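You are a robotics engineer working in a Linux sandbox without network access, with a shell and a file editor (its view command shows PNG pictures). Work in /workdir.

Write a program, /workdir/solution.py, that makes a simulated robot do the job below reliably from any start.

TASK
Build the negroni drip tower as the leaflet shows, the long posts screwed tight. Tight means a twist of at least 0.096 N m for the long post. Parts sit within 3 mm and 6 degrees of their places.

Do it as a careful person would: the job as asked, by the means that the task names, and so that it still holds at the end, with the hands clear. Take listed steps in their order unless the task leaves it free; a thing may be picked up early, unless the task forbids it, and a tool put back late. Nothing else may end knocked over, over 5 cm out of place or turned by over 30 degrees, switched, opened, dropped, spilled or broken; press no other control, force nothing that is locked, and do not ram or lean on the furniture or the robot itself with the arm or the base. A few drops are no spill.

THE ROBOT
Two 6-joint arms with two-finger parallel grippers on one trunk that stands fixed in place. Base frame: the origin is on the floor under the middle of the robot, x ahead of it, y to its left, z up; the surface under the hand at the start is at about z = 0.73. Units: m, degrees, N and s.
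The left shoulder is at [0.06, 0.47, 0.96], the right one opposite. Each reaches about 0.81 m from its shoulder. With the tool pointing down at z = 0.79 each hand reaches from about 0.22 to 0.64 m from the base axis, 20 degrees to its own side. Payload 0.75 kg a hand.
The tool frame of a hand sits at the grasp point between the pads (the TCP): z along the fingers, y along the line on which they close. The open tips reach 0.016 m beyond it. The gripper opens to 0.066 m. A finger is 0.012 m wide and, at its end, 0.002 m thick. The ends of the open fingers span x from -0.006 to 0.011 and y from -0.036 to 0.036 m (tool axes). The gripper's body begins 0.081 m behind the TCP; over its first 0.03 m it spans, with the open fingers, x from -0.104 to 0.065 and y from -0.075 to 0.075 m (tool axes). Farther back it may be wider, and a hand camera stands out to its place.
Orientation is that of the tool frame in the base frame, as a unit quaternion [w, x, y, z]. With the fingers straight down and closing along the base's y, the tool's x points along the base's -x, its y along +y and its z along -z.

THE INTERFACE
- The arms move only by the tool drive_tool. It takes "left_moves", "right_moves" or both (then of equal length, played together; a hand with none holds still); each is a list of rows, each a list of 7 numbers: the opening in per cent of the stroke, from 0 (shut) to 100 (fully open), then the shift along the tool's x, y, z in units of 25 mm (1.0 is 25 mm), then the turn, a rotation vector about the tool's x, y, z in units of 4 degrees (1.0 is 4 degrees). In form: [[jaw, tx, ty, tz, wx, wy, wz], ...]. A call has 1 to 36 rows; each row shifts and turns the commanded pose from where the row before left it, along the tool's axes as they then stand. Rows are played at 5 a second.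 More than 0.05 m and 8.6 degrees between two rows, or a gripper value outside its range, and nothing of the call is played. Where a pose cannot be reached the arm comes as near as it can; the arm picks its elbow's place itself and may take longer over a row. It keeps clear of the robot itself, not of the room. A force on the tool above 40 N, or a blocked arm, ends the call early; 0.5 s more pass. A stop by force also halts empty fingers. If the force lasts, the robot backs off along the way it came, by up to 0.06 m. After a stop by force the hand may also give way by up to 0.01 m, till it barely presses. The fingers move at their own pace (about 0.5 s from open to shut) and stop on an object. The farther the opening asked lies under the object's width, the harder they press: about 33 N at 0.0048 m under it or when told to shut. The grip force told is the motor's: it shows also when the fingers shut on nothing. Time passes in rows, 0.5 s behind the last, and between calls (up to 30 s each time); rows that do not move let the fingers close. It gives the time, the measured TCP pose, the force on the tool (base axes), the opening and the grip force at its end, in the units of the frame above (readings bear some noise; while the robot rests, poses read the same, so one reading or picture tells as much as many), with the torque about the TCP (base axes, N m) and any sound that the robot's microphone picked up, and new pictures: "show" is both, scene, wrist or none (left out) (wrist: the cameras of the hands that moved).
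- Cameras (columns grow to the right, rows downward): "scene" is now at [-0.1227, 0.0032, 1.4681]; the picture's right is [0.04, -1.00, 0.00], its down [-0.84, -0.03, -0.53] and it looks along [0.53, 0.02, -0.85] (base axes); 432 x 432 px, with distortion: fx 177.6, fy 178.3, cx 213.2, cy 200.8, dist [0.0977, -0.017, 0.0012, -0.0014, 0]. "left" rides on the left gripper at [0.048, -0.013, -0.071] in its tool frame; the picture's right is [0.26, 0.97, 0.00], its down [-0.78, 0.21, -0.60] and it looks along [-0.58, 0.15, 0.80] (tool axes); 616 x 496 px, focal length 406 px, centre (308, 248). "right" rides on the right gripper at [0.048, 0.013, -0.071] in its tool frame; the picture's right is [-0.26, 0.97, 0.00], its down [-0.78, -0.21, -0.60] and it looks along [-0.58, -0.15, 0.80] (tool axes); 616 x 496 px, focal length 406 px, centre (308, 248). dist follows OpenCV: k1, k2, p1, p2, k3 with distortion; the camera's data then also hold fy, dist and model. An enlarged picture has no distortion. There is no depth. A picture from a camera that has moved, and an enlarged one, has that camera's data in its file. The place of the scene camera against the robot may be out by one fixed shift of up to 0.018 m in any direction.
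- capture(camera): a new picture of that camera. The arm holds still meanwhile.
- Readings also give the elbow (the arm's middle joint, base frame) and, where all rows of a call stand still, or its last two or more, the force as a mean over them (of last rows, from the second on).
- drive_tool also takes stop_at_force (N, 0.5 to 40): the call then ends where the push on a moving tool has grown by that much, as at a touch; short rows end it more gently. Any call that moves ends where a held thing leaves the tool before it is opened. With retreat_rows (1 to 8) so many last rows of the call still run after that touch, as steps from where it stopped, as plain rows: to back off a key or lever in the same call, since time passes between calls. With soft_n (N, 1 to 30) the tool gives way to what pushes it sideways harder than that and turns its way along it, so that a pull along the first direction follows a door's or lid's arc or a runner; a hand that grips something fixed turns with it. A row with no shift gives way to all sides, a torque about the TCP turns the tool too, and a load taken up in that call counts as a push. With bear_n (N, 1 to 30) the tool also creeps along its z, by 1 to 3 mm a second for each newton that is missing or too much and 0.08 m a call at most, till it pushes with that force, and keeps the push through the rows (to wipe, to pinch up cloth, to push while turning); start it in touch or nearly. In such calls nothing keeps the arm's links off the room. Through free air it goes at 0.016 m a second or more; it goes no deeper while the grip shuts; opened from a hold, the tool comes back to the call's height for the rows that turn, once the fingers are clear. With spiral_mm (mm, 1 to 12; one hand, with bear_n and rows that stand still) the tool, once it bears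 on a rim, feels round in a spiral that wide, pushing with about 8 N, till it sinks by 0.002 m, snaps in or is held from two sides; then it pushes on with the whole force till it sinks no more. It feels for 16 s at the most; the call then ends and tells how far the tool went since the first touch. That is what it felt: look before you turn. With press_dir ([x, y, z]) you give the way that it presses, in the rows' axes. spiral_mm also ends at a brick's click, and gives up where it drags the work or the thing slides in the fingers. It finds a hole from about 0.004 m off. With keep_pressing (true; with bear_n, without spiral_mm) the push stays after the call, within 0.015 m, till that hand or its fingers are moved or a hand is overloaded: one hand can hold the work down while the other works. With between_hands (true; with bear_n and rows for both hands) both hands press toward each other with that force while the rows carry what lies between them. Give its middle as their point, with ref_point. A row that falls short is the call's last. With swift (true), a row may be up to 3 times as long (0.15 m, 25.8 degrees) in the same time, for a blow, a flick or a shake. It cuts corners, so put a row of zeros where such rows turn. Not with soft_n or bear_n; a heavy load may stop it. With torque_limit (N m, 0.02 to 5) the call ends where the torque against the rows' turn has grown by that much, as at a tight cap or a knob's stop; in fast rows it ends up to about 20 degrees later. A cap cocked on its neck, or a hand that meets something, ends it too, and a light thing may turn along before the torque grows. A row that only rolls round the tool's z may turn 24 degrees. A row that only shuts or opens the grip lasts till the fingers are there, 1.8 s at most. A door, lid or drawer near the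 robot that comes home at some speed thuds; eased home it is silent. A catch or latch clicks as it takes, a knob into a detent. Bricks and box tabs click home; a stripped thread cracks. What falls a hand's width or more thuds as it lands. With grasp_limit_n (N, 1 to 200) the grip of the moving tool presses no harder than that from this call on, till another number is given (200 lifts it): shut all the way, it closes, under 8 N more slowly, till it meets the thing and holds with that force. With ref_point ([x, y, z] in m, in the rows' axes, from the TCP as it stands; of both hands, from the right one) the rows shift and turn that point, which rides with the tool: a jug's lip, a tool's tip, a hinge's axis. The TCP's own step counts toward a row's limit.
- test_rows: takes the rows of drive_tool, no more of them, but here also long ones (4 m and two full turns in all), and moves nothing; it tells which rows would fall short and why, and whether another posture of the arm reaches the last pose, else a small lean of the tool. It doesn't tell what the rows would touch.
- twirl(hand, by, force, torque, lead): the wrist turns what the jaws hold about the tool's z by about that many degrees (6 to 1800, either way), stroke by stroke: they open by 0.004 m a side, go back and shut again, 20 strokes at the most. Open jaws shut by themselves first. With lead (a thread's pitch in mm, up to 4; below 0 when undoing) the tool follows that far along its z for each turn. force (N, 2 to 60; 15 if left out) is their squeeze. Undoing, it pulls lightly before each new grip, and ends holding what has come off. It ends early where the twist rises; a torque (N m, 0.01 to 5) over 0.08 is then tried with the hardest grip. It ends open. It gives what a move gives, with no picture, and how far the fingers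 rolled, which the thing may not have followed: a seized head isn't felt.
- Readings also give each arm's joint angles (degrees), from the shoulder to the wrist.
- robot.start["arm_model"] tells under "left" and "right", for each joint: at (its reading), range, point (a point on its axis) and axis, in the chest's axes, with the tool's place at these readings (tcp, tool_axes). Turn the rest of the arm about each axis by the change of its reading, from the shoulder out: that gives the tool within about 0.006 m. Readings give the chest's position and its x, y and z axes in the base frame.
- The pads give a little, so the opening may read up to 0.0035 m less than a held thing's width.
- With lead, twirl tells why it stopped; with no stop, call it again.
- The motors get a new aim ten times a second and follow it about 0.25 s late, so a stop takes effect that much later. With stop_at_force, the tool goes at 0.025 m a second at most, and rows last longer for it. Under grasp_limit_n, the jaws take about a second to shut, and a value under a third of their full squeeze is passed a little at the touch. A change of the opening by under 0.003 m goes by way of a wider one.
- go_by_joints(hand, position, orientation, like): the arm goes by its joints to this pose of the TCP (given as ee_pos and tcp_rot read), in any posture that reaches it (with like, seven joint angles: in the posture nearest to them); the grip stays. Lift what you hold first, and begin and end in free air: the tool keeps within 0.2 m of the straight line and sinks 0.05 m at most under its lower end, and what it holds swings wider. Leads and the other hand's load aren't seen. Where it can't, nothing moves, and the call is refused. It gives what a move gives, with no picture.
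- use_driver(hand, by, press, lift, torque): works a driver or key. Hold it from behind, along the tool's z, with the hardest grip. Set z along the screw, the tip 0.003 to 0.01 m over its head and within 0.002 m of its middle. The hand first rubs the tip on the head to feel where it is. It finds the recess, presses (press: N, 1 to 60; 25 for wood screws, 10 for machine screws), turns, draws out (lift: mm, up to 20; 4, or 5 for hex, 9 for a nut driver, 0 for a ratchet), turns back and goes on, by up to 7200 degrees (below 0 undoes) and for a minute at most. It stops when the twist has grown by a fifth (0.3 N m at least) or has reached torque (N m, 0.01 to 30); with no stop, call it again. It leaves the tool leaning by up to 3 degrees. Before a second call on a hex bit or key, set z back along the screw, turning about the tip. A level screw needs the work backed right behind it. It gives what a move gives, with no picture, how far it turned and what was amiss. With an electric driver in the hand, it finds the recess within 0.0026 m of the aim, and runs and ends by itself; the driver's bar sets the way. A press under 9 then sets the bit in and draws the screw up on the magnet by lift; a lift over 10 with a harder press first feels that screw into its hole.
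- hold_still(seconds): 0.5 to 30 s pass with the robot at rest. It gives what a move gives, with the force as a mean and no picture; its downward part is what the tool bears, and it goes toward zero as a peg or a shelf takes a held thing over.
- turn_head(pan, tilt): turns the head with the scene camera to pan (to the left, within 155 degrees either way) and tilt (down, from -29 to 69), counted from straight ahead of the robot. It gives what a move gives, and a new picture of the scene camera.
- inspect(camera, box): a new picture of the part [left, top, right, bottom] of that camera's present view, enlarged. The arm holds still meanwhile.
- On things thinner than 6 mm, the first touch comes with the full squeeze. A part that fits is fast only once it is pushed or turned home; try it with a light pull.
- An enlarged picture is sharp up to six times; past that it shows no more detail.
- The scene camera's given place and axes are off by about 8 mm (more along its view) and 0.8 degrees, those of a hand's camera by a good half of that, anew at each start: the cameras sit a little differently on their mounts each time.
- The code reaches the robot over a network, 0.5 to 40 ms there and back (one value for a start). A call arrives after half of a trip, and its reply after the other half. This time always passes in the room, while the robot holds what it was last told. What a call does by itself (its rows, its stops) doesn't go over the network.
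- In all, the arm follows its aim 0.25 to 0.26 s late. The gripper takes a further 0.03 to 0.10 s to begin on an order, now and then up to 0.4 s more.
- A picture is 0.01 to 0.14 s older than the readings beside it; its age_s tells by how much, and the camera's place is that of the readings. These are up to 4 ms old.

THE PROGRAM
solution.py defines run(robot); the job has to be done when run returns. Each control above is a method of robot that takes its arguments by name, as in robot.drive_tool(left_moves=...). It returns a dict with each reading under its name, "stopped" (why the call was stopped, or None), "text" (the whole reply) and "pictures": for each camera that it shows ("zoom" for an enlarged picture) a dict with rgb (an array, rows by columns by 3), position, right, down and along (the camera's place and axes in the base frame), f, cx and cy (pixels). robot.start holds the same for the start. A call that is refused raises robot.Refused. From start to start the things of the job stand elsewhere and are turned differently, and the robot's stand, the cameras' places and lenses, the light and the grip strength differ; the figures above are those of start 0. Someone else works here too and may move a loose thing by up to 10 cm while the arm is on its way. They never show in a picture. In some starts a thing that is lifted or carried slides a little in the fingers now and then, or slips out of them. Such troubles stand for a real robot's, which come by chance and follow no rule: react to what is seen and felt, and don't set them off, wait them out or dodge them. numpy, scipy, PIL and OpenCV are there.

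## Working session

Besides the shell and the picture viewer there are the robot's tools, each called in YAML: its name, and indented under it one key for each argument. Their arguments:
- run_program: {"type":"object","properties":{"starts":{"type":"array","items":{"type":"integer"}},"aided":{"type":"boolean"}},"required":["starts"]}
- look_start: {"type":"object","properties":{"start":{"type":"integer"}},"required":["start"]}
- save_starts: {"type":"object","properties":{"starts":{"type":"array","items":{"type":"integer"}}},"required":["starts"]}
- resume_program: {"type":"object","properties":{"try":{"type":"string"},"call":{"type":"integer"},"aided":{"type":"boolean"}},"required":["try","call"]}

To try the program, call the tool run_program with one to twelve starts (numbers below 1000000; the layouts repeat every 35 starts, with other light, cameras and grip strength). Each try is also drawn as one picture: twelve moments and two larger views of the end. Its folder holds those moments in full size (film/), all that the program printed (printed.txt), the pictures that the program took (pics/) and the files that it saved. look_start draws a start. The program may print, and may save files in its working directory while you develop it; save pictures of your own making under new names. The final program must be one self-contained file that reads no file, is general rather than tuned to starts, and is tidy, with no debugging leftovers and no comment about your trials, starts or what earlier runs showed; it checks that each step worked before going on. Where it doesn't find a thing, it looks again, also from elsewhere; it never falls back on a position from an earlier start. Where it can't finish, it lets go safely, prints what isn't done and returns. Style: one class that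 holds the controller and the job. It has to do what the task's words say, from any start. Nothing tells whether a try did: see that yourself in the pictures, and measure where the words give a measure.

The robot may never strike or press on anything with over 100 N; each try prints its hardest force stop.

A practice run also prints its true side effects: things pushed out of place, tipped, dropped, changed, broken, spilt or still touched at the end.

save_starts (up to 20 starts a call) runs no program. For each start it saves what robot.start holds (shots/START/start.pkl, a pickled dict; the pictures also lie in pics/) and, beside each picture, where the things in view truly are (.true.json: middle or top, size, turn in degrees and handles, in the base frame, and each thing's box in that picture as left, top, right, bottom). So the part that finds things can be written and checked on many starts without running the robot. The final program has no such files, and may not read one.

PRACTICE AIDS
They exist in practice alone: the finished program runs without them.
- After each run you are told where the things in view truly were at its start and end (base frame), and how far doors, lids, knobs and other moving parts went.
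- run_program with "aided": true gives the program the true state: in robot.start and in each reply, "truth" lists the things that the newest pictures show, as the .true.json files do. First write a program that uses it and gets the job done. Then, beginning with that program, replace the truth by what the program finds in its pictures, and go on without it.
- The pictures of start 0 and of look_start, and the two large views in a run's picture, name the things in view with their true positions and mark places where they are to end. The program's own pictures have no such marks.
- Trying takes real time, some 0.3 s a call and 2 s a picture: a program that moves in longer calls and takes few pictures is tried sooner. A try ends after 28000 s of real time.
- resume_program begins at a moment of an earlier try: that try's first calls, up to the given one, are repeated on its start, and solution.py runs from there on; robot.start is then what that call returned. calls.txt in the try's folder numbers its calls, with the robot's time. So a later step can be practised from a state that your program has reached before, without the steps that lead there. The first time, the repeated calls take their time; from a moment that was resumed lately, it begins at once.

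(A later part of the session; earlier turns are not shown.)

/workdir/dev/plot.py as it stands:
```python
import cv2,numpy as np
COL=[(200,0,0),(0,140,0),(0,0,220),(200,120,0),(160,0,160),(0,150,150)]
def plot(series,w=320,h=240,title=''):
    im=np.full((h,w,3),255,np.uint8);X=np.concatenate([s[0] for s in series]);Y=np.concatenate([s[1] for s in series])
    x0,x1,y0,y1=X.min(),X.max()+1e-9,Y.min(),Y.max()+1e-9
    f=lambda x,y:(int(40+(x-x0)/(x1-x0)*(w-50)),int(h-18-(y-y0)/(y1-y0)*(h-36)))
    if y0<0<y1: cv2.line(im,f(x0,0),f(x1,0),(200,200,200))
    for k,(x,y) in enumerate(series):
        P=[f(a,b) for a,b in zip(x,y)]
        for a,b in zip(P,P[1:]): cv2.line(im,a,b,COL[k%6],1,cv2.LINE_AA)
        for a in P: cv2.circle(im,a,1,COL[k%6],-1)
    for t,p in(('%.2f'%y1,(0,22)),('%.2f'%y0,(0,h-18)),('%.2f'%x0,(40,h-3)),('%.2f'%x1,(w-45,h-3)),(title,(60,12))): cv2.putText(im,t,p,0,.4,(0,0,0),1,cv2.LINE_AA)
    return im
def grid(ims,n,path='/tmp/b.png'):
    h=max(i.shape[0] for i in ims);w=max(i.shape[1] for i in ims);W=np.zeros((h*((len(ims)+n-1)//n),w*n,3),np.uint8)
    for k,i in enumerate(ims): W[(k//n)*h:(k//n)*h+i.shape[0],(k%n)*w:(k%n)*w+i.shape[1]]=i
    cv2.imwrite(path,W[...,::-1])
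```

```bash
cd /workdir; cat src/f_plans.py; cat dev/k1.py dev/k2.py dev/vl.py; cat dev/j1.py dev/mk.sh
```

```text
    # ------------------------------------------------------------ planning ahead

    def seat_of(self, name):
        """A part's goal in the tower. The valve's knob has to face the label, and the shelves lie along the base."""
        x, z, depth = SEATS[name]
        yaws = [90 * self.label_side] if name == "valve" else range(0, 360, 15 if self.things[name].shape.round else 180)
        return Record(parent="base", depth=depth,
                      frames=[self.where("base") @ shift(x, 0, z) @ turn(2, yaw * DEG) for yaw in yaws])

    def waiting(self):
        """The parts that are not in the tower yet, in the leaflet's order."""
        return [name for name in SEATS if self.things[name].parent != "base"]

    def cost_later(self, name, start):
        """How hard a part's step will be from this pose, with the tower at its site and built up to that step."""
        state, waiting = self.saved(), self.waiting()
        if self.site is not None:
            self.put("base", self.site, np.zeros(6))
        for earlier in waiting[:waiting.index(name)]:
            self.put(earlier, shift(SEATS[earlier][0], 0, SEATS[earlier][1]), np.zeros(6), "base")
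        plan = self.plan_move(name, self.picks(name, start), self.seat_of(name))
        self.restore(state)
        return plan.cost if plan else np.inf

    def over_post(self, hand, base, x):
        """The tool pose at which a hand grips the long post at x from above, at the start of a stroke."""
        q = self.joints_at(hand, shift(*apply(base, (x, 0, SCREWED_HOME + 115))) @ turn(1, np.pi))
        return self.locate_tool(hand, np.append(q[:5], -SIDE[hand] * STROKE / 2))[0]

    def screwing_hand(self, base, x):
        """How awkward it is to screw in the post at x, and the better hand for it."""
        options = []
        for hand in SIDE:
            tool = self.over_post(hand, base, x)
            if norm((tool[:3, 3] - apply(base, (x, 0, 0)))[:2]) < 1:
                options.append((self.strain(hand, tool @ turn(2, STROKE / 2), LIFT)[0], hand))
        return min(options, default=(np.inf, None))

    def swept_by(self, start, end):
        """The room that the base takes up on a straight way between two poses."""
        outline = SHAPES["base"].body.points * (1, 1, 8)
        return hull(np.vstack([apply(start, outline), apply(end, outline)]))

    def clouds(self, names):
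        return {name: surround([cloud(apply(self.where(name), self.things[name].shape.points))]) for name in names}

    def in_the_way(self, site, clouds):
        """Those of the things that would come too near the base on its way to a site, or there."""
        base = self.where("base")
        bodies = self.swept_by(base, base), self.swept_by(base, site), self.swept_by(site, site)
        gaps = {name: [body_gaps(body, np.eye(4), around)[0] for body in bodies] for name, around in clouds.items()}
        return [name for name, (now, on_the_way, there) in gaps.items()
                if on_the_way < min(now - 1, 11) or there < min(14, now + 14 * (norm(site - base).max() > 1))]

    def choose_site(self):
        """Chooses where to drag the base, so that the arms reach all of the tower and few parts have to make room."""
        base, options = self.where("base"), []
        fixed = [name for name in self.known() if name in (*FIXTURES, *SHELVES, *RACKED)]
        fixed, loose = self.clouds(fixed), self.clouds(self.known(but=["base", *fixed]))
        for x, y in [base[:2, 3], *itertools.product(range(260, 530, 14), range(-200, 220, 14))]:
            site = pose(base[:3, :3], (x, y, base[2, 3]))
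            cost = sum(self.screwing_hand(site, hole)[0] for hole in (-SPAN, SPAN))
            if cost < np.inf and self.over_table(apply(site, SHAPES["base"].body.points)).min() > 6:
                if not self.in_the_way(site, fixed):
                    cost += sum((max(0, from_shoulder(hand, site[:3, 3])[0] - 540) / 45) ** 2 for hand in SIDE)
                    options.append((cost + 1.2 * len(self.in_the_way(site, loose)) + (norm(site - base).max() > 1), site))
        best, tried = (np.inf, None), []
        for cost, self.site in sorted(options, key=lambda option: option[0]):
            if cost < best[0] and len(tried) < 25 and all(norm(self.site - other).max() > 18 for other in tried):
                tried.append(self.site)
                for name in ("pale shelf", "dark shelf", *RACKED):
                    if cost < best[0]:
                        cost += min(self.cost_later(name, self.where(name)), 25) / (1 if name in SHELVES else 3)
                best = min(best, (cost, self.site), key=lambda option: option[0])
        self.site = best[1]
        if self.site is None:
            raise Failure("there is no place for the tower within reach")

    def rate_spots(self, name, spots):
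        """How unhandy places on the table are for a part, and how much room it would have there."""
        form, base = self.things[name].shape, self.where("base")
        site = base if self.site is None else self.site
        bodies = [(self.things[other].shape.body, inverse(self.where(other))) for other in self.known(but=[name])]
        bodies.append((self.swept_by(base, site), np.eye(4)))
        probes = spots[:, None] + UP * np.array([8, 22, 45, 75])[:, None]
        room = np.min([(apply(back, probes) @ body.planes[:, :3].T + body.planes[:, 3]).max(2).min(1)
                       for body, back in bodies], axis=0) - norm(form.points[:, :2]).max()
        reaches = [from_shoulder(hand, spots)[0] for hand in SIDE if from_shoulder(hand, self.where(name)[:3, 3])[0] < 770]
        shortfalls = ((45 - room) / 18, (200 - norm(spots - site[:3, 3])) / 60, (110 - self.over_table(spots)) / 45,
                      (PLATE_FRONT + 90 - spots[:, 0]) / 30)
        return (np.min([np.square((reach - 430) / 90) for reach in reaches or [0 * room]], axis=0)
                + np.square(np.maximum(shortfalls, 0)).sum(0)), room

    def free_spots(self, name):
        """Places on the table where a part could wait, the handiest first."""
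        spots = np.array(list(itertools.product(range(240, 660, 12), range(-640, 600, 12), [TABLE])))
        (costs, room), chosen = self.rate_spots(name, spots), []
        for k in np.argsort(costs):
            if room[k] > 14 and len(chosen) < 24 and all(norm(spots[k] - spots[other]) > 55 for other in chosen):
                if self.over_table(spots[k]) > self.things[name].shape.radius + 15:
                    chosen.append(k)
        return spots[chosen]

    def plan_relocation(self, name):
        """The cost and the goal of the best move to a spot from which the part's own step is possible.

        An upended part that cannot be laid on its side is let go just over the table, tipped so that it rights itself.
        """
        form, now = self.things[name].shape, self.where(name)
        rests = [(0, 0)] + [(tilt, 0) for tilt in form.leanings if tilt < UPENDED and tilt_of(now) > 15 * DEG]
        rests += [(70 * DEG, 4), (70 * DEG, 20)] * bool(tilt_of(now) > UPENDED)
        best, picks = (np.inf, None), self.picks(name, now)
        for tilt, fall in [rest for rest in rests if tilt_of(now) - rest[0] < 130 * DEG]:
            any_yaw = form.round and tilt == 0 and name != "valve"
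            for count, spot in enumerate(self.free_spots(name)):
                if best[0] < 6 + 2 * count:
                    return best
                frames = [shift(*spot + fall * UP) @ resting(form, tilt, yaw * DEG) for yaw in range(0, 360, 15)]
                if not self.plan_move(name, picks, Record(parent=None, depth=0, frames=frames), best[0]):
                    continue
                for choice in [frames] if any_yaw else [[frame] for frame in frames[::3]]:
                    goal = Record(parent=None, depth=0, frames=choice)
                    plan = self.plan_move(name, picks, goal, best[0] - 2 - fall / 2)
                    if plan:
                        cost = plan.cost + fall / 2 + self.cost_later(name, choice[0])
                        best = min(best, (cost, goal), key=lambda option: option[0])
            if best[0] < 30:
                break
        return best

    def push_ways(self, name):
        """Yields the free ways on which a part could be pushed to a handier place, with the gain, the best first."""
        form, now = self.things[name].shape, self.where(name)
        middle = apply(now, form.centre) * (1, 1, 0) + TABLE * UP
        gaps = {other: self.nearness(name, now, [other]) for other in self.known(but=[name])}
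        ways = np.array([length * turn(2, angle * DEG)[:3, 0] for angle in range(0, 360, 15) for length in (35, 70, 110)])
        gains = self.rate_spots(name, middle[None])[0] - self.rate_spots(name, middle + ways)[0]
        for k in np.argsort(-gains):
            frames = [shift(*ways[k] * part) @ now for part in np.linspace(0.1, 1, 6)]
            if gains[k] > 0.3 and self.over_table(middle + 1.5 * ways[k]) > min(form.radius + 20, self.over_table(middle)):
                if all(self.nearness(name, frame, [other]) > min(gap, 6) - 2.5
                       for other, gap in gaps.items() if gap < 120 for frame in frames):
                    yield gains[k], ways[k]

    def stances(self, name, around):
        """The easiest ways for the fingertips to get down to where a part lies: each a cost, a hand and its tool pose."""
        form, now, result = self.things[name].shape, self.where(name), []
        foot = apply(now, form.centre) * (1, 1, 0) + UP * max(apply(now, form.points)[:, 2].min(), TABLE)
        for hand, swing, lean, roll in itertools.product(SIDE, range(-90, 91, 15), (0, 15, 30, 40, 50), range(0, 360, 15)):
            tool = (shift(*foot + UP * (4 + 5 * np.sin(lean * DEG))) @ turn(2, from_shoulder(hand, foot)[1] + swing * DEG)
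                    @ turn(1, np.pi - lean * DEG) @ turn(2, roll * DEG) @ shift(-PAD_X, 0, -PAD_TIP))
            cost, readings = self.strain(hand, tool, LIFT) if abs(tool[2, 1]) < 0.2 and (lean or not swing) else (0, None)
            if readings:
                result.append((cost + (lean / 28) ** 2 + self.crowding(hand, readings, 20, around[hand]), hand, tool))
        return sorted((stance for stance in result if stance[0] < np.inf), key=lambda stance: stance[0])[:60]

    def plan_push(self, name):
        """The best way to shift a part along the table, either pinched anyhow or with the fingertips behind it."""
        points, own = apply(self.where(name), self.things[name].shape.points), self.clouds([name])[name]
        around, best = {hand: self.surroundings(hand, but=[name], parked=True) for hand in SIDE}, Record(cost=np.inf)

        def room(tool, jaw):
            fingers = [body_gaps(finger, tool @ shift(y=side * jaw / 2), own)[0] for finger, side in zip(FINGERS, (-1, 1))]
            return min(*fingers, *(body_gaps(body, tool, own)[0] - 4 for body in HAND))

        for (gain, way), (cost, hand, tool), pinch in itertools.product(
                list(self.push_ways(name))[:24], self.stances(name, around), (True, False)):
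            ahead, across = unit(way), tool[:3, 1]
            cost += -gain + (3 * abs(across @ self.where(name)[:3, 2]) if pinch
                             else 2 + 6 * max(0.3 - tool[:3, 2] @ ahead, 0) + 2 * abs(across @ ahead))
            if cost >= best.cost or not pinch and tool[:3, 2] @ ahead < -0.3:
                continue
            jaw = min(0.45 * np.ptp(points @ np.cross(ahead, UP)), 30) * (abs(across @ ahead) < 0.4)
            starts = ([(tool, jaw) for jaw in range(26, 67, 8)] if pinch
                      else [(shift(*-back * ahead) @ tool, jaw) for back in range(12, 130, 4)])
            tool, jaw = next((start for start in starts if room(*start) > 4), (None, None))
            for part in (0, 0.5, 1):
                strain, readings = (np.inf, None) if tool is None else self.strain(hand, shift(*way * part) @ tool, LIFT)
                hopeful = readings and cost < best.cost
                cost += (strain + self.crowding(hand, readings, jaw, around[hand])) / 3 if hopeful else np.inf
            if cost < best.cost:
                best = Record(cost=cost, hand=hand, jaw=jaw, tool=tool, way=way, pinch=pinch)
        return best if best.cost < np.inf else None

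    def resting_on(self, name):
        """The waiting parts that stand on this one."""
        bottoms = {other: apply(self.where(other), self.things[other].shape.points)[:, 2].min() for other in self.waiting()}
        return [other for other, bottom in bottoms.items()
                if bottom > bottoms[name] + 7 and self.nearness(other, self.where(other), [name]) < 3.5]
# k1.py RUN... : calibration refits
exec(open('/workdir/dev/vl.py').read())
def shots(run):
    F=[f for f in sorted(glob.glob(f'/workdir/runs/{run}/vw/[0-9]*.pkl')) if 'pano' not in f][:14];S=[]
    for f in F:
        b,v=vload(f[14:]);S.append((v,b.arms))
    b,_=vload(F[0][14:]);m,t=pickle.load(open(os.path.dirname(F[-1])+'/after'+os.path.basename(F[-1])[:4]+'.pkl','rb'))
    return b,S,m
def at(b,v,arms):
    b.arms=arms;b.forget(arms[v.camera].jitter,JITTER)
def agreement(b,S):
    st=b.saved();R=[]
    for v,arms in S:
        at(b,v,arms);r=b.observe(v,b.boards(),least=np.inf,most=1.5);R.append(np.mean([x for x in r.values() if x is not None] or [0]))
    b.restore(st);return np.array(R)
def show(tag,b,S,t):
    A=agreement(b,S);print(' ',tag,'%.3f'%A.mean(),' '.join('%2d'%min(99,100*a) for a in A),np.round(b.mean[b.arms['left'].offsets]/DEG,1),np.round(b.mean[b.arms['left'].stand[:2]]/DEG,1),np.round(b.mean[b.arms['left'].stand[3:]]),'%.0fs'%(time.process_time()-t),flush=True)
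if __name__=='__main__':
  for run in sys.argv[1:]:
    b,S,m=shots(run);prior=b.saved();print(run);rng=np.random.default_rng(1)
    b2,_=vload(run+'/vw/'+os.path.basename([f for f in sorted(glob.glob(f'/workdir/runs/{run}/vw/[0-9]*.pkl')) if 'pano' not in f][14]));show('run',b2,S,time.process_time())
    for k in range(3):
        b.restore(prior);t=time.process_time()
        for i in rng.permutation(14):
            at(b,*S[i]);b.study(S[i][0],b.boards())
        show('shuffle',b,S,t)
__name__='x';exec(open('/workdir/dev/k1.py').read())
def batch(b,S,prior,windows,names=None):
    for window in windows:
        guess=b.mean.copy()
        for a in b.arms.values(): guess[a.jitter]=0
        b.mean,b.covariance=prior[0].copy(),prior[1].copy()
        for v,arms in S:
            at(b,v,arms);running,b.mean=b.mean,guess
            O=[b.outline(v,n) for n in names or b.boards() if b.in_view(v,n)];O=[o for o in O if len(o.points)>=22]
            if O: b.covariance,_=b.refine(v,O,running,window)
            else: b.mean=running
if not globals().get('LIB'):
  for run in sys.argv[1:]:
    b,S,m=shots(run);prior=b.saved();print(run);b.mean=m.copy()
    for W in ((8,8,6,6),(4,4,3,3),(2,2,2,2)):
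        t=time.process_time();batch(b,S,prior,W);show(str(W[0]),b,S,t)
import sys;sys.path.insert(0,'/workdir/dev')
exec(open('/workdir/dev/lib.py').read())
class R0:
    def __init__(s): s.start=pickle.load(open('/workdir/shots/0/start.pkl','rb'))
def vload(pat,after=False):
    f=sorted(glob.glob('/workdir/runs/'+pat))[0];v,m,c,t,arms,scene,to=pickle.load(open(f,'rb'))
    b=TowerBuilder(R0());v.rgb=cv2.imdecode(v.png,1);v.rgb=v.rgb[...,::-1].copy() if getattr(v,'jpg',0) else v.rgb;c=c.astype(float);v.image=colours(v.rgb)
    for x in t.values(): x.shape=SHAPES[x.kind];x.decoys=[]
    b.restore((m,c,t));b.arms=arms;b.scene=scene
    b.table_rays=to;b.label_side=-1
    if after:
        m,t=pickle.load(open(os.path.dirname(f)+'/after'+os.path.basename(f)[:4]+'.pkl','rb'))
        for x in t.values(): x.shape=SHAPES[x.kind]
        b.restore((m,c,t))
    return b,v
import os
def ps(T): return f"[{T[0,3]:.1f} {T[1,3]:.1f} {T[2,3]:.1f} y{yaw_of(T)/DEG:.0f} t{tilt_of(T)/DEG:.1f}]"
def crop(b,v,im,name,half=130,zoom=1):
    u=project(v,b.locate_camera(v.camera)[0],apply(b.where(name),b.things[name].shape.centre))*zoom
    return cv2.getRectSubPix(im,(2*half,2*half),tuple(map(float,u)))
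def sload(pat):
    f=sorted(glob.glob('/workdir/runs/'+pat))[0];b=TowerBuilder(R0());b.__dict__.update(pickle.load(open(f,'rb')))
    for t in b.things.values(): t.shape=SHAPES[t.kind];t.decoys=getattr(t,'decoys',[])
    for a in b.arms.values():
        if len(a.stand)==3: a.stand=np.r_[b.new_state([0,0,0]),a.stand]
    return b
def who(b,hand,q,jaw,n=None,load=()):
    R=[];B=b.bodies(hand,q,jaw);B+=[(body,B[2][1]@f) for body,f in load]
    for k,(body,frame) in enumerate(B):
        x,_,z=apply(frame,body.points).T
        R.append((round((z-TABLE).min()),k,'table'));R.append((round(np.maximum(z-PLATE_TOP,x-PLATE_FRONT).min()),k,'plate'))
        for m,c in b.clouds([m for m in b.known(but=[n]) if b.things[m].parent!=hand]).items(): R.append((round(body_gaps(body,frame,c)[0]),k,m))
    return sorted(R)[:2]
def best_grasps(b,n,top=4):
    R=[]
    for hand,grip in itertools.product(SIDE,b.things[n].shape.grips):
        ar=b.surroundings(hand,but=[n],parked=True);jaw=opening_for(grip[0])
        for cost,key,g in b.grasps(n,b.where(n),*grip):
            T=b.where(n)@g;qs=[b.joints_at(hand,F) for F in (T,shift(z=LIFT)@T,T@shift(z=-BACK))];room=min(joint_room(q) for q in qs)/DEG
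            if room>-6 and abs(qs[0][3])<1.3 and T[2,2]<-.2 and abs(T[2,1])<.35:
                G=[b.gaps(hand,q,jaw,ar).min() for q in qs];R.append((min(room+2,min(G)-4),round(room,1),hand,key,np.round(qs[0]/DEG),np.round(G),jaw,qs[int(np.argmin(G))]))
    for r in sorted(R,key=lambda r:-r[0])[:top]: print('  ',*r[1:-1],who(b,r[2],r[-1],r[-2],n))
def run(robot):
    b=Dev(Spy(robot));t0=time.time()
    try: b.build()
    except Exception: say(traceback.format_exc());print(traceback.format_exc()[-400:])
    finish(b,t0)
#!/bin/bash
# usage: mk.sh main.py  -> solution.py with dev hooks
cd /workdir; cat src/[a-y]_*.py dev/hooks.py dev/$1 > solution.py; python3 -m py_compile solution.py
```

```bash
cd /workdir; cat dev/hooks.py | head -120; echo; grep -n "" runs/042_start70/log.txt | sed -n '1,400p' | cut -c1-220 | grep -n "chamber\|basket\|!!\|END" | head -80
```

```text
# ======== dev hooks
import pickle,time,traceback,os
cv2.setNumThreads(1);MOST_TROUBLES=7
np.set_printoptions(precision=2,suppress=True,linewidth=220)
KIND={'tower base':'base','copper funnel':'funnel','infusion chamber':'chamber','peel basket':'basket','drip spreader':'spreader','drip valve':'valve','reservoir lid':'lid'}
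LOG=open('log.txt','w')
def say(*a):
    print(*a,file=LOG,flush=True)
class Spy:
    def __init__(s,r):
        s.r=r;s.start=r.start;s.Refused=r.Refused;s.n=0;s.last=r.start;s.truth=[];s.note(r.start);s.pics=0
    def note(s,rep):
        for t in rep.get('truth') or ():
            t=dict(t,kind=KIND.get(t['name'],t['name']),c=1e3*np.array(t['centre']),n=s.n)
            twin=t['kind'] in('finial','long post','short post')
            old=[o for o in s.truth if o['kind']==t['kind']]
            if twin and len(old)==2: old=[min(old,key=lambda o:(o['n']==s.n,norm(o['c']-t['c'])>3,o['n'],norm(o['c']-t['c'])))]
            elif twin: old=[o for o in old if norm(o['c']-t['c'])<3]
            s.truth=[o for o in s.truth if not any(o is x for x in old)]+[t]
    def __getattr__(s,k):
        f=getattr(s.r,k)
        def g(**kw):
            rep=f(**kw);s.n+=1;s.last=rep;s.pics+=bool(rep.get('pictures'))
            extra=[l for l in rep['text'].split('\n') if not l.startswith(('left_','right_','chest','head','time_s'))]
            if rep.get('stopped') or any(w in ' '.join(extra) for w in('sound','heard','short','thud','crack')): say('  CALL',s.n,k,'|',rep.get('stopped'),'|',' | '.join(extra)[:400])
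            s.note(rep)
            return rep
        return g
def draw(b,view,names,gamma=.7,zoom=1):
    im=cv2.resize((255*(view.rgb/255.)**gamma).astype(np.uint8),None,fx=zoom,fy=zoom,interpolation=cv2.INTER_CUBIC)
    for n in names:
        o=b.outline(view,n)
        if len(o.points)==0: continue
        for u,bd in zip(b.trace(view,o).pixels,o.looks): cv2.circle(im,tuple(((u+.5)*zoom*16-8).astype(int)),11,[(0,255,255),(255,0,255),(255,255,0)][bd],-1,cv2.LINE_AA,4)
    return im
def calstr(b):
    return '\n'.join(f"{h} off {b.mean[a.offsets]/DEG} stand {b.mean[a.stand[:2]]/DEG} {b.mean[a.stand[3:]]} mount {b.mean[a.mount[:3]]/DEG} {b.mean[a.mount[3:]]}" for h,a in b.arms.items())+f"\nscene {b.mean[b.scene.mount[:3]]/DEG} {b.mean[b.scene.mount[3:]]}"
def ps(T): return f"[{T[0,3]:.1f} {T[1,3]:.1f} {T[2,3]:.1f} y{yaw_of(T)/DEG:.0f} t{tilt_of(T)/DEG:.1f}]"
def middle(b,n):
    f=b.things[n].shape;return apply(b.where(n),f.centre*(0,0,1) if f.round else f.centre)
def versus(b,n):
    c=middle(b,n);ts=[t for t in b.robot.truth if t['kind']==b.things[n].kind]
    if not ts: return f'{n} {ps(b.where(n))}'
    t=min(ts,key=lambda t:norm(t['c']-c));y=f" dyaw{wrap(yaw_of(b.where(n))-t['yaw']*DEG,np.pi)/DEG:.1f}" if n=='valve' or not b.things[n].shape.round else ''
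    return f"{n} {np.round(c).astype(int)} err{np.round(c-t['c']).astype(int)} t{tilt_of(b.where(n))/DEG:.0f}/{t['tilt']}{y}"+(' (old)' if t['n']<b.robot.n-1 else '')+(' LOST' if b.things[n].lost else '')
def snapshot(b,tag):
    os.makedirs('st',exist_ok=True)
    d={k:v for k,v in b.__dict__.items() if k not in('robot','things')}
    d['things']={n:Record(**{k:v for k,v in t.__dict__.items() if k!='shape'}) for n,t in b.things.items()}
    pickle.dump(d,open(f'st/{b.robot.n:04d}_{tag}.pkl','wb'))
def reload(b,path):
    import glob;path=glob.glob('/workdir/runs/'+path)[0];b.robot.n=int(os.path.basename(path)[:4])
    d=pickle.load(open(path,'rb'));b.__dict__.update(d)
    for t in b.things.values(): t.shape=SHAPES[t.kind]
class Dev(TowerBuilder):
    def observe(s,view,names,*a,**k):
        old={n:s.where(n) for n in names}
        r=super().observe(view,names,*a,**k);seen=[n for n in r if r[n] is not None]
        if seen:
            say('  see',s.robot.n,view.camera,' '.join(f"{n.replace(' ','')[:10]}:{r[n]:.2f}/{norm(s.where(n)[:3,3]-old[n][:3,3]):.1f}" for n in seen))
        return r
    def follow(s,hand,path,free=True):
        super().follow(hand,path,free);a=s.arms[hand];T=links(hand,path[-1])[-1]
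        say('  go',s.robot.n,hand[0],len(path),'q',np.round(path[-1]/DEG).astype(int),'err',a.read[:3,3]-T[:3,3],'%.2f'%(norm(rotation_between(a.read,T))/DEG),'F',a.force,'gap %.1f'%a.gap)
    def keep(s,view,tag=''):
        os.makedirs('vw',exist_ok=True);m,c,t=s.saved()
        pickle.dump((Record(camera=view.camera,png=cv2.imencode('.jpg',view.rgb[...,::-1],[1,97,cv2.IMWRITE_JPEG_SAMPLING_FACTOR,0x111111])[1],jpg=True,f=view.f,centre=view.centre),m,c.astype(np.float32),{n:Record(**{k:v for k,v in x.__dict__.items() if k!='shape'}) for n,x in t.items()},s.arms,Record(mount=s.scene.mount,given=s.scene.given),s.table_rays),open(f'vw/{s.robot.n:04d}{tag}.pkl','wb'))
    def drive(s,hand,commands,**k):
        if getattr(Dev,'pending',None): s.keep_after()
        return super().drive(hand,commands,**k)
    def keep_after(s):
        n,Dev.pending=Dev.pending,None;m,c,t=s.saved()
        pickle.dump((m,{n:Record(**{k:v for k,v in x.__dict__.items() if k!='shape'}) for n,x in t.items()}),open(f'vw/after{n:04d}.pkl','wb'))
    def hand_view(s,hand):
        v=super().hand_view(hand);s.keep(v);Dev.pending=s.robot.n;return v
    def scene_view(s,point):
        if getattr(Dev,'pending',None): s.keep_after()
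        x,y,z=apply(inverse(s.locate_camera("scene")[0]),point);v=s.view_of("scene",s.enlarge((x/z,y/z)));s.keep(v);Dev.pending=s.robot.n;return v
    def panorama(s):
        v=super().panorama();s.keep(v,'_pano');Dev.pending=s.robot.n;return v
    def roll(s,hand,angle,pace,**k):
        r=super().roll(hand,angle,pace,**k);say(('  roll' if 0<angle<1 else '  go roll')+' %.0f twist %.3f sq %.0f gap %.1f'%(angle/DEG,r,s.arms[hand].squeeze,s.arms[hand].gap));return r
def traced(name,snap=False):
    f=getattr(TowerBuilder,name)
    def g(s,*a,**k):
        if snap: snapshot(s,name)
        t=time.process_time();args=[x for x in a if isinstance(x,(str,int,float))];ind='' if snap else '  '
        if snap: say(f'{name}{args} call {s.robot.n} t={s.robot.last.get("time_s")} cpu={t:.0f}')
        try: r=f(s,*a,**k)
        except (Failure,s.robot.Refused) as e:
            if not getattr(e,'told',0): say(f'!! call {s.robot.n} {name}{args}',type(e).__name__,e,[x.name for x in traceback.extract_tb(e.__traceback__) if x.name!='g']);e.told=1
            raise
        if name=='pick': say('  held',a[1].hand,'tilt',round(180-tilt_of(a[1].grasp)/DEG),'gap %.1f cost %.0f'%(s.arms[a[1].hand].gap,a[1].cost))
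        elif name=='examine': say('  ex',s.robot.n,versus(s,a[0]))
        elif name=='check_seat': say('  seat',s.robot.n,versus(s,a[0]))
        elif name=='drag': say('  dragged',versus(s,'base'),'site',ps(s.site))
        elif name=='choose_site': say('  site',ps(s.where('base')),ps(s.site))
        elif name=='find_label': say('  label',s.label_side,versus(s,'base'));say(calstr(s))
        elif name=='misfit':
            if .7<r<5: say('  misfit',a[0],'%.2f'%r,ps(inverse(s.where('base')@shift(SEATS[a[0]][0],0,SEATS[a[0]][1]))@s.where(a[0])))
        elif name=='check_grip':
            if r: say('  slid',s.robot.n,a[1],ps(inverse(s.grasp_of(a[1]))))
        elif name=='twist_post':
            if r: say('  twist %.3f'%r,ps(s.where('base')))
        elif name=='lower': say('  lower',s.robot.n,a[0],'%.1f'%r)
        elif name=='find_all': say('  find_all',s.robot.n,'missing',s.missing())
        return r
    setattr(Dev,name,g)
for _n in "survey work withdraw relocate push drag install screw_in put_down scan dig_out".split(): traced(_n,True)
for _n in 'check_grip lower pick examine check_seat choose_site find_label misfit find_all'.split(): traced(_n)

def photo(b,tag,point,half=36):
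    p=b.robot.capture(camera='scene')['pictures']['scene'];v=b.view_of('scene',p);u=project(v,b.locate_camera('scene')[0],np.array(point,float))
    u=np.clip(u,half,431-half).astype(int);z=b.robot.inspect(camera='scene',box=[int(x) for x in (*(u-half),*(u+half))])['pictures']['zoom']
    cv2.imwrite(f'{tag}.png',z['rgb'][...,::-1]);return b.view_of('scene',z)
def finish(b,t0):
    snapshot(b,'end');say(calstr(b));say('END calls',b.robot.n,'pics',b.robot.pics,'cpu %.0f'%time.process_time(),'wall %.0f'%(time.time()-t0),'undone',b.undone(),'MB',__import__('resource').getrusage(0).ru_maxrss//1024)
    photo(b,'tower',b.where('base')[:3,3]+(0,0,150),62)

19:19:  see 19 scene basket:0.73/0.4
21:21:  see 19 scene chamber:0.52/0.6
27:27:  see 21 left leaflet:0.67/0.6 flask:0.15/0.8 chamber:0.28/0.7 basket:0.73/1.2 spreader:0.89/0.3 finial1:0.47/0.1 finial2:0.72/0.4 valve:0.42/0.9 lid:0.72/0.8
41:41:  see 33 left leaflet:0.55/0.3 funnel:0.72/0.1 chamber:0.25/0.1 spreader:0.85/0.1 finial1:0.46/0.1 reservoir:0.47/0.4
44:44:  see 35 left leaflet:0.72/0.2 flask:0.09/0.1 funnel:0.79/0.1 chamber:0.39/0.1 basket:0.70/0.1 spreader:0.87/0.1 finial1:0.42/0.1 finial2:0.54/0.1 reservoir:0.55/0.1
48:48:  see 38 right leaflet:1.00/0.1 longpost2:1.00/0.0 chamber:0.35/0.2 spreader:0.85/0.1 shortpost1:0.97/0.1 shortpost2:0.84/0.0 reservoir:0.30/0.1
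51:51:  see 41 right leaflet:1.00/0.8 flask:0.36/0.9 chamber:0.41/0.8 valve:0.67/1.4 lid:0.78/1.1
54:54:  see 44 right flask:0.17/0.2 chamber:0.27/0.2 basket:0.34/0.1 valve:0.24/0.2 lid:0.84/0.4
63:63:  see 50 right leaflet:0.89/0.2 flask:0.45/0.4 chamber:0.42/0.1 spreader:0.84/0.1 valve:0.49/0.2 reservoir:0.54/0.1 lid:1.00/0.2
66:66:  see 53 right leaflet:1.00/0.3 longpost1:0.98/0.0 funnel:0.80/0.1 basket:0.70/0.1 spreader:0.82/0.1 shortpost2:1.00/0.0 finial1:0.50/0.1 reservoir:0.61/0.1
89:89:  see 63 right chamber:0.35/1.3
90:90:  see 63 right chamber:0.34/0.0
91:91:  ex 63 chamber [ 453 -164  759] err[ -5 -10   1] t0/0
94:94:  see 65 right basket:0.61/0.7
95:95:  see 65 right basket:0.30/4.0
96:96:  see 65 right basket:0.59/0.0
97:97:  ex 65 basket [339 -88 748] err[-4 -8  0] t0/0
143:143:  see 90 left base:0.72/0.0 longblock:0.80/0.0 chamber:0.56/0.2
356:356:  see 300 right base:0.78/0.1 chamber:0.57/0.1 basket:0.66/0.1
```

```bash
cd /workdir; grep -n "^install\['chamber" runs/042_start70/log.txt; awk '/^install\[.chamber/{f=1} f' runs/042_start70/log.txt | grep -v "^  go" | cut -c1-200 | head -90
```

```text
441:install['chamber'] call 362 t=867.8 cpu=89
553:install['chamber'] call 444 t=1135.2 cpu=192
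install['chamber'] call 362 t=867.8 cpu=89
  see 366 right chamber:0.66/0.4
  see 366 right leaflet:1.00/0.0 rack:0.58/0.0 longblock:0.78/0.0 spreader:0.87/0.3 shortpost2:0.90/0.1 finial1:0.48/0.2 reservoir:0.66/2.8
  held right tilt 10 gap 46.9 cost 1
  see 373 right chamber:0.85/0.5
  see 373 right chamber:0.85/0.8
  CALL 374 drive_tool | stopped in row 19 (right hand): the held thing left the tool; the commanded pose is now the measured one | right joints allow a turn about the tool's z of: [190.0, -150.0] | st
!! call 374 install['chamber'] Failure the right arm was stopped: stopped in row 19 (right hand): the held thing left the tool; the commanded pose is now the measured one ['install', 'place', 'hover',
withdraw[] call 374 t=899.0 cpu=89
survey[] call 379 t=912.7 cpu=89
  see 390 scene base:0.93/0.4
  see 390 scene basket:0.69/0.0
  see 390 scene spreader:0.89/0.0
  see 390 scene shortpost1:0.95/0.0
  see 390 scene shortpost2:0.92/0.0
  see 390 scene paleshelf:0.86/0.0
  see 390 scene finial1:0.54/0.0
  see 390 scene finial2:0.57/0.0
  see 390 scene valve:0.64/0.0
  see 390 scene reservoir:0.70/0.0
  see 390 scene lid:0.70/0.0
  see 390 scene chamber:0.58/2.5
  find_all 390 missing []
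  see 392 right base:0.93/0.1 longblock:0.82/0.0 smallblock:1.00/0.0
  see 392 right chamber:0.54/0.8
  see 392 right chamber:0.52/1.2
  see 392 right chamber:0.52/0.0
  see 394 right base:0.71/0.0 longblock:0.82/0.0
  see 394 right chamber:0.70/1.0
  see 394 right chamber:0.58/1.0
  see 394 right chamber:0.59/0.0
  see 396 right longblock:0.85/0.0 smallblock:0.67/0.0
  see 396 right chamber:0.56/0.6
  see 396 right chamber:0.54/1.0
  see 396 right chamber:0.54/0.0
  see 398 right base:0.73/0.0 longblock:0.88/0.0 smallblock:1.00/0.0
  see 398 right chamber:0.67/0.3
  see 398 right chamber:0.57/1.0
  see 398 right chamber:0.57/0.0
  ex 398 chamber [ 377 -139  754] err[-5 -9  0] t91/90 LOST
  find_all 398 missing ['chamber']
scan[2] call 398 t=978.5 cpu=152
  see 400 right longblock:0.97/0.0 smallblock:0.88/0.0 darkshelf:0.88/0.1
  see 400 right chamber:0.80/3.5
  find_all 400 missing []
  see 402 right base:0.77/0.0 darkshelf:0.95/0.1
  see 402 right chamber:0.60/2.1
  see 402 right chamber:0.60/0.0
  see 404 right base:0.71/0.0 longblock:1.00/0.0 smallblock:0.90/0.0
  see 404 right chamber:0.56/1.0
  see 404 right chamber:0.48/0.0
  ex 404 chamber [ 377 -140  754] err[ -5 -10   0] t90/90
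  see 404 scene darkshelf:0.95/0.4
work[] call 404 t=1041.6 cpu=185
relocate['spreader'] call 404 t=1041.6 cpu=186
relocate['reservoir'] call 404 t=1041.6 cpu=186
  see 409 left reservoir:0.66/0.5
  see 409 left leaflet:0.78/0.1 spreader:0.54/0.2 finial1:0.35/0.0
  held left tilt 30 gap 51.7 cost 3
  see 417 left reservoir:0.87/0.6
  see 417 left reservoir:0.88/0.7
  see 420 left reservoir:0.84/0.1
  see 420 left reservoir:0.87/0.2
  see 423 left reservoir:0.86/0.0
  see 423 left reservoir:0.87/0.1
  lower 423 reservoir -0.8
  see 426 left reservoir:0.72/0.5
  see 429 left spreader:0.98/0.3
  see 429 left leaflet:0.80/0.0
  held left tilt 30 gap 45.4 cost 6
  see 435 left spreader:0.94/1.0
  see 438 left spreader:0.98/0.2
  see 441 left spreader:0.99/0.0
  lower 441 spreader 0.1
  see 444 left spreader:0.95/0.4
  see 444 left base:0.84/0.0 longpost1:0.89/0.1 longpost2:0.79/0.0 flask:0.47/0.2 funnel:0.50/0.1
install['chamber'] call 444 t=1135.2 cpu=192
  see 449 right chamber:0.66/1.1
  see 449 right base:0.74/0.0 shelfrest:0.83/0.0 longpost1:0.82/0.0 longpost2:0.66/0.1 flask:0.45/0.0 funnel:0.74/0.1 darkshelf:0.92/0.1 basket:0.54/0.1 spreader:0.89/0.1 paleshelf:0.56/0.1
  held right tilt 50 gap 46.7 cost 8
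  see 454 right chamber:0.74/0.2
  see 454 right chamber:0.74/0.2
  see 457 right chamber:0.70/0.0
  see 457 right chamber:0.79/0.8
  slid 457 chamber [5.5 0.5 43.9 y-174 t132.0]
  see 457 right base:0.95/0.2 longpost1:0.50/0.2 longpost2:0.62/0.2 flask:0.38/0.2 funnel:0.41/0.2 darkshelf:0.72/0.3
  see 457 right base:0.90/0.3 longpost1:0.56/0.3 longpost2:0.62/0.3 flask:0.32/0.3 funnel:0.37/0.3 darkshelf:0.72/0.4
  see 460 right chamber:0.79/0.1
  see 460 right chamber:0.79/0.4
  see 460 right base:0.89/0.3 longpost1:0.57/0.3 longpost2:0.62/0.3 flask:0.13/0.3 funnel:0.44/0.3 darkshelf:0.75/0.2
```

```bash
cd /workdir; sed -n '590,760p' runs/042_start70/log.txt | grep -v "^  go" | cut -c1-200 | head -100
```

```text
install['basket'] call 470 t=1195.3 cpu=195
  see 473 right basket:0.69/0.6
  see 473 right base:0.74/0.2 longpost1:0.64/0.1 flask:0.12/0.2 funnel:0.77/0.2 darkshelf:0.82/0.2 chamber:0.54/0.2
  held right tilt 30 gap 45.6 cost 3
  see 478 right basket:0.71/1.7
  see 478 right basket:0.80/3.5
  slid 478 basket [4.8 -2.9 49.5 y-30 t151.0]
  CALL 479 drive_tool | stopped in row 8 (right hand): the held thing left the tool; the commanded pose is now the measured one | right joints allow a turn about the tool's z of: [280.0, -60.0] | stop
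!! call 479 install['basket'] Failure the right arm was stopped: stopped in row 8 (right hand): the held thing left the tool; the commanded pose is now the measured one ['install', 'place', 'hover', '
withdraw[] call 479 t=1218.0 cpu=197
survey[] call 484 t=1230.3 cpu=197
  see 495 scene base:0.94/0.2
  see 495 scene spreader:0.95/0.2
  see 495 scene shortpost1:0.95/0.0
  see 495 scene shortpost2:0.95/0.0
  see 495 scene paleshelf:0.87/0.0
  see 495 scene finial1:0.54/0.0
  see 495 scene finial2:0.57/0.0
  see 495 scene valve:0.68/0.0
  see 495 scene reservoir:0.77/0.0
  see 495 scene lid:0.68/0.0
  see 495 scene basket:0.76/0.7
  find_all 495 missing []
  see 498 right base:0.83/0.0 longblock:0.66/0.0 smallblock:0.93/0.0
  see 498 right basket:0.33/0.8
  see 498 right basket:0.34/0.0
  see 500 right base:0.71/0.0
  see 500 right basket:0.36/6.2
  see 500 right basket:0.39/3.9
  see 500 right basket:0.36/0.0
  see 502 right base:0.83/0.0 longblock:0.76/0.0
  see 502 right basket:0.32/0.7
  see 502 right basket:0.37/7.4
  see 502 right basket:0.36/0.0
  see 504 right base:0.72/0.0 longblock:0.74/0.0
  see 504 right basket:0.63/8.0
  see 504 right basket:0.47/0.8
  see 504 right basket:0.53/0.0
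  ex 504 basket [ 346 -144  752] err[ -5 -10   0] t83/81 LOST
  see 504 scene basket:0.56/3.9
  find_all 504 missing []
  see 506 right base:0.83/0.0 darkshelf:0.63/0.1
  see 506 right basket:0.65/1.9
  see 506 right basket:0.58/1.2
  see 506 right basket:0.59/0.0
  see 508 right base:0.80/0.1 rack:0.91/0.0 shelfrest:0.78/0.0 longblock:1.00/0.0 darkshelf:0.74/0.1
  see 508 right basket:0.81/1.1
  see 508 right basket:0.70/2.2
  see 508 right basket:0.82/0.0
  see 512 left base:0.99/0.0 longblock:0.93/0.0 darkshelf:0.91/0.1
  see 512 left basket:0.64/7.8
  see 512 left basket:0.52/0.0
  see 516 right base:0.74/0.0 shelfrest:0.96/0.0 darkshelf:0.72/0.0
  see 516 right basket:0.78/4.8
  see 516 right basket:0.63/17.5
  see 516 right basket:0.77/0.0
  ex 516 basket [309  48 895] err[-42 182 143] t1/81 LOST
scan[2] call 516 t=1392.4 cpu=308
  see 518 right base:0.88/0.0 shelfrest:0.71/0.0 darkshelf:0.83/0.0 paleshelf:0.89/0.0
  see 518 right basket:0.61/2.4
  find_all 518 missing []
  see 520 right base:0.78/0.0 rack:1.00/0.0 darkshelf:0.84/0.0 paleshelf:1.00/0.0
  see 520 right basket:0.60/6.2
  see 520 right basket:0.64/7.4
  see 520 right basket:0.71/0.0
  see 525 left base:0.82/0.0 darkshelf:0.61/0.0
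  see 525 left basket:0.46/6.0
  see 525 left basket:0.51/3.8
  see 525 left basket:0.50/0.0
  see 527 left base:0.84/0.0 darkshelf:0.73/0.0
  see 527 left basket:0.65/1.2
  see 527 left basket:0.61/3.0
  see 527 left basket:0.66/0.0
  see 529 left base:1.00/0.0 longblock:0.95/0.0 smallblock:0.89/0.0 darkshelf:0.80/0.0
  see 529 left basket:0.58/3.7
  see 529 left basket:0.66/10.6
  see 529 left basket:0.57/0.0
  ex 529 basket [287  69 903] err[-64 203 151] t82/81 LOST
  see 531 left base:0.86/0.0 longblock:0.93/0.0 smallblock:0.89/0.0 darkshelf:0.71/0.0
  see 531 left basket:0.63/19.1
  find_all 531 missing []
  see 533 left darkshelf:0.72/0.0
  see 533 left basket:0.61/6.4
  see 535 left base:0.82/0.0 darkshelf:0.78/0.0
  see 535 left basket:0.72/4.8
  see 535 left basket:0.70/1.2
  see 535 left basket:0.69/0.0
  see 538 left base:0.83/0.0 darkshelf:0.49/0.0
  see 538 left basket:0.61/20.4
  see 538 left basket:0.64/3.4
  see 538 left basket:0.62/0.0
  see 540 left base:0.99/0.0 longblock:0.89/0.0 darkshelf:0.81/0.0
  see 540 left basket:0.67/7.6
  see 540 left basket:0.54/3.4
  see 540 left basket:0.64/0.0
  ex 540 basket [308  57 889] err[-43 191 137] t8/81 LOST
  see 553 scene base:0.94/0.0
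  see 553 scene spreader:0.95/0.0
  see 553 scene shortpost1:0.97/0.0
  see 553 scene shortpost2:0.94/0.0
```

```bash
cd /workdir; sed -n '560,592p' runs/042_start70/log.txt | cut -c1-200; sed -n '760,1400p' runs/042_start70/log.txt | grep -v "^  go\|^  see" | cut -c1-220 | head -70; ls runs/042_start70 runs/042_start70/film; cat dev/ov.py dev/at.py
```

```text
  go 453 r 6 q [  30   36  101   50   50 -119] err [-0.61  0.64 -3.09] 0.34 F [ 5.9  4.1 -6.6] gap 46.7
  held right tilt 50 gap 46.7 cost 8
  see 454 right chamber:0.74/0.2
  see 454 right chamber:0.74/0.2
  go 456 r 51 q [51 45 57 48 76 87] err [ 1.36 -1.17 -2.55] 0.31 F [-5.8 -8.2  0.7] gap 46.2
  see 457 right chamber:0.70/0.0
  see 457 right chamber:0.79/0.8
  slid 457 chamber [5.5 0.5 43.9 y-174 t132.0]
  see 457 right base:0.95/0.2 longpost1:0.50/0.2 longpost2:0.62/0.2 flask:0.38/0.2 funnel:0.41/0.2 darkshelf:0.72/0.3
  see 457 right base:0.90/0.3 longpost1:0.56/0.3 longpost2:0.62/0.3 flask:0.32/0.3 funnel:0.37/0.3 darkshelf:0.72/0.4
  go 458 r 1 q [51 45 57 46 75 88] err [ 0.56 -0.68 -1.23] 0.32 F [-0.4 -1.4 -3.5] gap 46.2
  go 459 r 1 q [51 45 57 47 75 87] err [ 0.38  0.44 -0.28] 0.29 F [ 9.7 12.6 -1.2] gap 46.2
  see 460 right chamber:0.79/0.1
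  see 460 right chamber:0.79/0.4
  see 460 right base:0.89/0.3 longpost1:0.57/0.3 longpost2:0.62/0.3 flask:0.13/0.3 funnel:0.44/0.3 darkshelf:0.75/0.2
  see 460 right base:0.89/0.3 longpost1:0.63/0.4 longpost2:0.62/0.3 flask:0.13/0.3 funnel:0.44/0.4 darkshelf:0.75/0.3
  go 461 r 2 q [51 45 58 47 74 87] err [-0.33 -0.01  0.85] 0.30 F [2.4 0.5 1.5] gap 46.2
  go 462 r 1 q [51 45 58 47 74 86] err [ 0.07 -0.56 -2.83] 0.49 F [ -8.7 -10.9  -0.1] gap 46.2
  go 463 r 1 q [51 45 58 47 74 86] err [-0.42  0.07 -0.92] 0.29 F [ 4.6  7.4 -2.4] gap 46.2
  go 464 r 16 q [51 46 59 47 73 85] err [ 1.13 -0.57 -1.23] 0.50 F [ -9.1 -10.2  -0.1] gap 46.2
  see 465 right chamber:0.82/0.0
  see 465 right chamber:0.80/0.2
  go 466 r 6 q [51 47 60 48 71 83] err [0.49 0.83 4.09] 0.35 F [ 1.2 -0.1  4.8] gap 46.2
  see 467 right chamber:0.81/0.0
  see 467 right chamber:0.82/0.1
  lower 467 chamber 1.1
  go 469 r 8 q [47 44 58 46 78 84] err [ 1.26 -1.01 -1.14] 0.58 F [ 1.6  2.7 -4.3] gap 63.2
  see 470 right base:0.85/0.2 longpost1:0.54/0.2 funnel:0.48/0.2 darkshelf:0.69/0.2 chamber:0.73/0.5
  see 470 right base:0.85/0.2 longpost1:0.54/0.2 funnel:0.50/0.2 darkshelf:0.68/0.2 chamber:0.69/0.4
  seat 470 chamber [305  53 885] err[-3 -8 -1] t0/0
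install['basket'] call 470 t=1195.3 cpu=195
  go 472 r 49 q [  41   42   77   26   72 -119] err [2.9  0.96 2.52] 0.42 F [1.2 0.5 3.1] gap 63.2
  see 473 right basket:0.69/0.6
  ex 580 basket [307  54 898] err[-44 188 146] t176/81 LOST
  find_all 585 missing []
  ex 589 basket [303 152 780] err[-48 286  28] t162/81 LOST
  find_all 592 missing []
  ex 611 basket [204   7 752] err[-147  141    0] t82/81
work[] call 611 t=2246.2 cpu=839
relocate['basket'] call 611 t=2246.2 cpu=839
install['basket'] call 611 t=2246.2 cpu=845
relocate['basket'] call 611 t=2246.2 cpu=846
push['basket'] call 611 t=2246.2 cpu=849
dig_out['basket'] call 611 t=2246.2 cpu=851
!! call 611 install['basket'] Failure there is no way to bring the basket to its place ['install']
withdraw[] call 611 t=2246.2 cpu=851
survey[] call 616 t=2276.6 cpu=851
  find_all 627 missing ['basket']
  find_all 627 missing ['basket']
scan[2] call 627 t=None cpu=862
  find_all 630 missing []
  ex 642 basket [306  52 898] err[-45 186 146] t177/81
work[] call 642 t=2408.7 cpu=952
relocate['basket'] call 642 t=2408.7 cpu=953
  held right tilt 137 gap 46.6 cost 13
  slid 659 basket [1.0 5.5 25.2 y-106 t44.2]
  lower 659 basket 3.1
  ex 664 basket [ 554 -448  748] err[ 203 -314   -4] t180/81 LOST
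!! call 664 relocate['basket'] Failure the basket is not where it was ['relocate', 'set_aside', 'miss']
withdraw[] call 664 t=2486.8 cpu=1031
survey[] call 668 t=2496.8 cpu=1031
  find_all 679 missing ['basket']
  find_all 679 missing ['basket']
scan[2] call 679 t=None cpu=1045
  find_all 681 missing ['basket']
  find_all 683 missing ['basket']
  find_all 695 missing ['basket']
  find_all 695 missing ['basket']
scan[8] call 695 t=None cpu=1071
  find_all 697 missing []
  ex 701 basket [ 826 -381  748] err[ 475 -247   -4] t180/81 LOST
  find_all 703 missing []
  ex 717 basket [312  55 793] err[-39 189  41] t95/81 LOST
  find_all 720 missing ['basket']
  find_all 722 missing ['basket']
  find_all 724 missing ['basket']
  find_all 726 missing ['basket']
  find_all 728 missing ['basket']
  find_all 730 missing ['basket']
  find_all 742 missing ['basket']
  find_all 742 missing ['basket']
scan[28] call 742 t=None cpu=1205
  find_all 744 missing ['basket']
  find_all 747 missing []
  ex 761 basket [337 -44 908] err[-14  90 156] t127/81 LOST
  find_all 765 missing []
  ex 769 basket [ 862 -402  748] err[ 511 -268   -4] t180/81 LOST
  find_all 771 missing []
  ex 781 basket [301 139 794] err[-50 273  42] t97/81 LOST
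  find_all 785 missing []
  ex 789 basket [ 859 -402  748] err[ 508 -268   -4] t180/81 LOST
  find_all 791 missing ['basket']
  find_all 794 missing []
  ex 796 basket [283  75 902] err[-68 209 150] t162/81 LOST
  find_all 799 missing ['basket']
  find_all 801 missing ['basket']
  find_all 804 missing ['basket']
  find_all 807 missing []
  ex 809 basket [ 345 -143  754] err[-6 -9  2] t89/81
work[] call 809 t=3282.2 cpu=1437
install['basket'] call 809 t=3282.2 cpu=1440
!! call 811 pick['basket'] Failure the basket is not where it was ['pick', 'look_before', 'miss']
withdraw[] call 811 t=3292.8 cpu=1440
runs/042_start70:
calls.txt
film
film.png
log.txt
pics
printed.txt
solution.py
st
tower.png
vw

runs/042_start70/film:
00_0s.png
01_122s.png
02_222s.png
03_458s.png
04_867s.png
05_1231s.png
06_1553s.png
07_2125s.png
08_2675s.png
09_3304s.png
10_3484s.png
11_3679s.png
# ov.py RUN_START call[b] ... : overlays after (or b: before) the fit -> /tmp/b.png
exec(open('/workdir/dev/vl.py').read())
from plot import grid
ims=[]
for k in sys.argv[2:]:
    b,v=vload(f"{sys.argv[1]}/vw/{int(k.rstrip('br')):04d}*.pkl",k[-1] not in 'br')
    im=draw(b,v,[n for n in b.known() if b.in_view(v,n) and k[-1]!='r']);cv2.putText(im,k,(5,18),0,.6,(255,255,0),2);ims.append(im)
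grid(ims,3 if len(ims)!=4 else 2)
exec(open('/workdir/dev/vl.py').read())
from plot import grid
ims=[]
for run,k,p in [a.split(':') for a in sys.argv[1:]]:
    b,v=vload(f'{run}/vw/{int(k):04d}*.pkl',True);u=project(v,b.locate_camera(v.camera)[0],np.array(eval(p),float));z=2 if v.camera=='scene' else 1
    for names in ([],b.known()): 
        im=cv2.getRectSubPix(draw(b,v,[n for n in names if b.in_view(v,n)],zoom=z),(450,450),tuple(map(float,u*z)));cv2.putText(im,run[4:]+':'+k,(5,14),0,.5,(255,255,0),1);ims.append(im)
grid(ims,4)
```

```bash
cd /workdir; cat dev/cr.py; OMP_NUM_THREADS=1 python3 dev/cr.py 042_start70:498:basket 042_start70:500:basket 042_start70:502:basket 042_start70:504:basket 042_start70:506:basket 042_start70:508:basket 042_start70:512:basket 042_start70:516:basket
```

```text
# cr.py RUN:call:name[:r] ... : crops around a thing (after the fit; r = no overlay) -> /tmp/b.png
exec(open('/workdir/dev/vl.py').read())
from plot import grid
ims=[]
for a in sys.argv[1:]:
    run,k,n,*r=a.split(':');n=n.replace('_',' ');b,v=vload(f"{run}/vw/{int(k):04d}*.pkl",True);z=3 if v.camera=='scene' else 1.5
    im=crop(b,v,draw(b,v,[] if r else [n],zoom=z),n,150,z);cv2.putText(im,a[4:],(5,14),0,.45,(255,255,0),1);ims.append(im)
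grid(ims,6)
```

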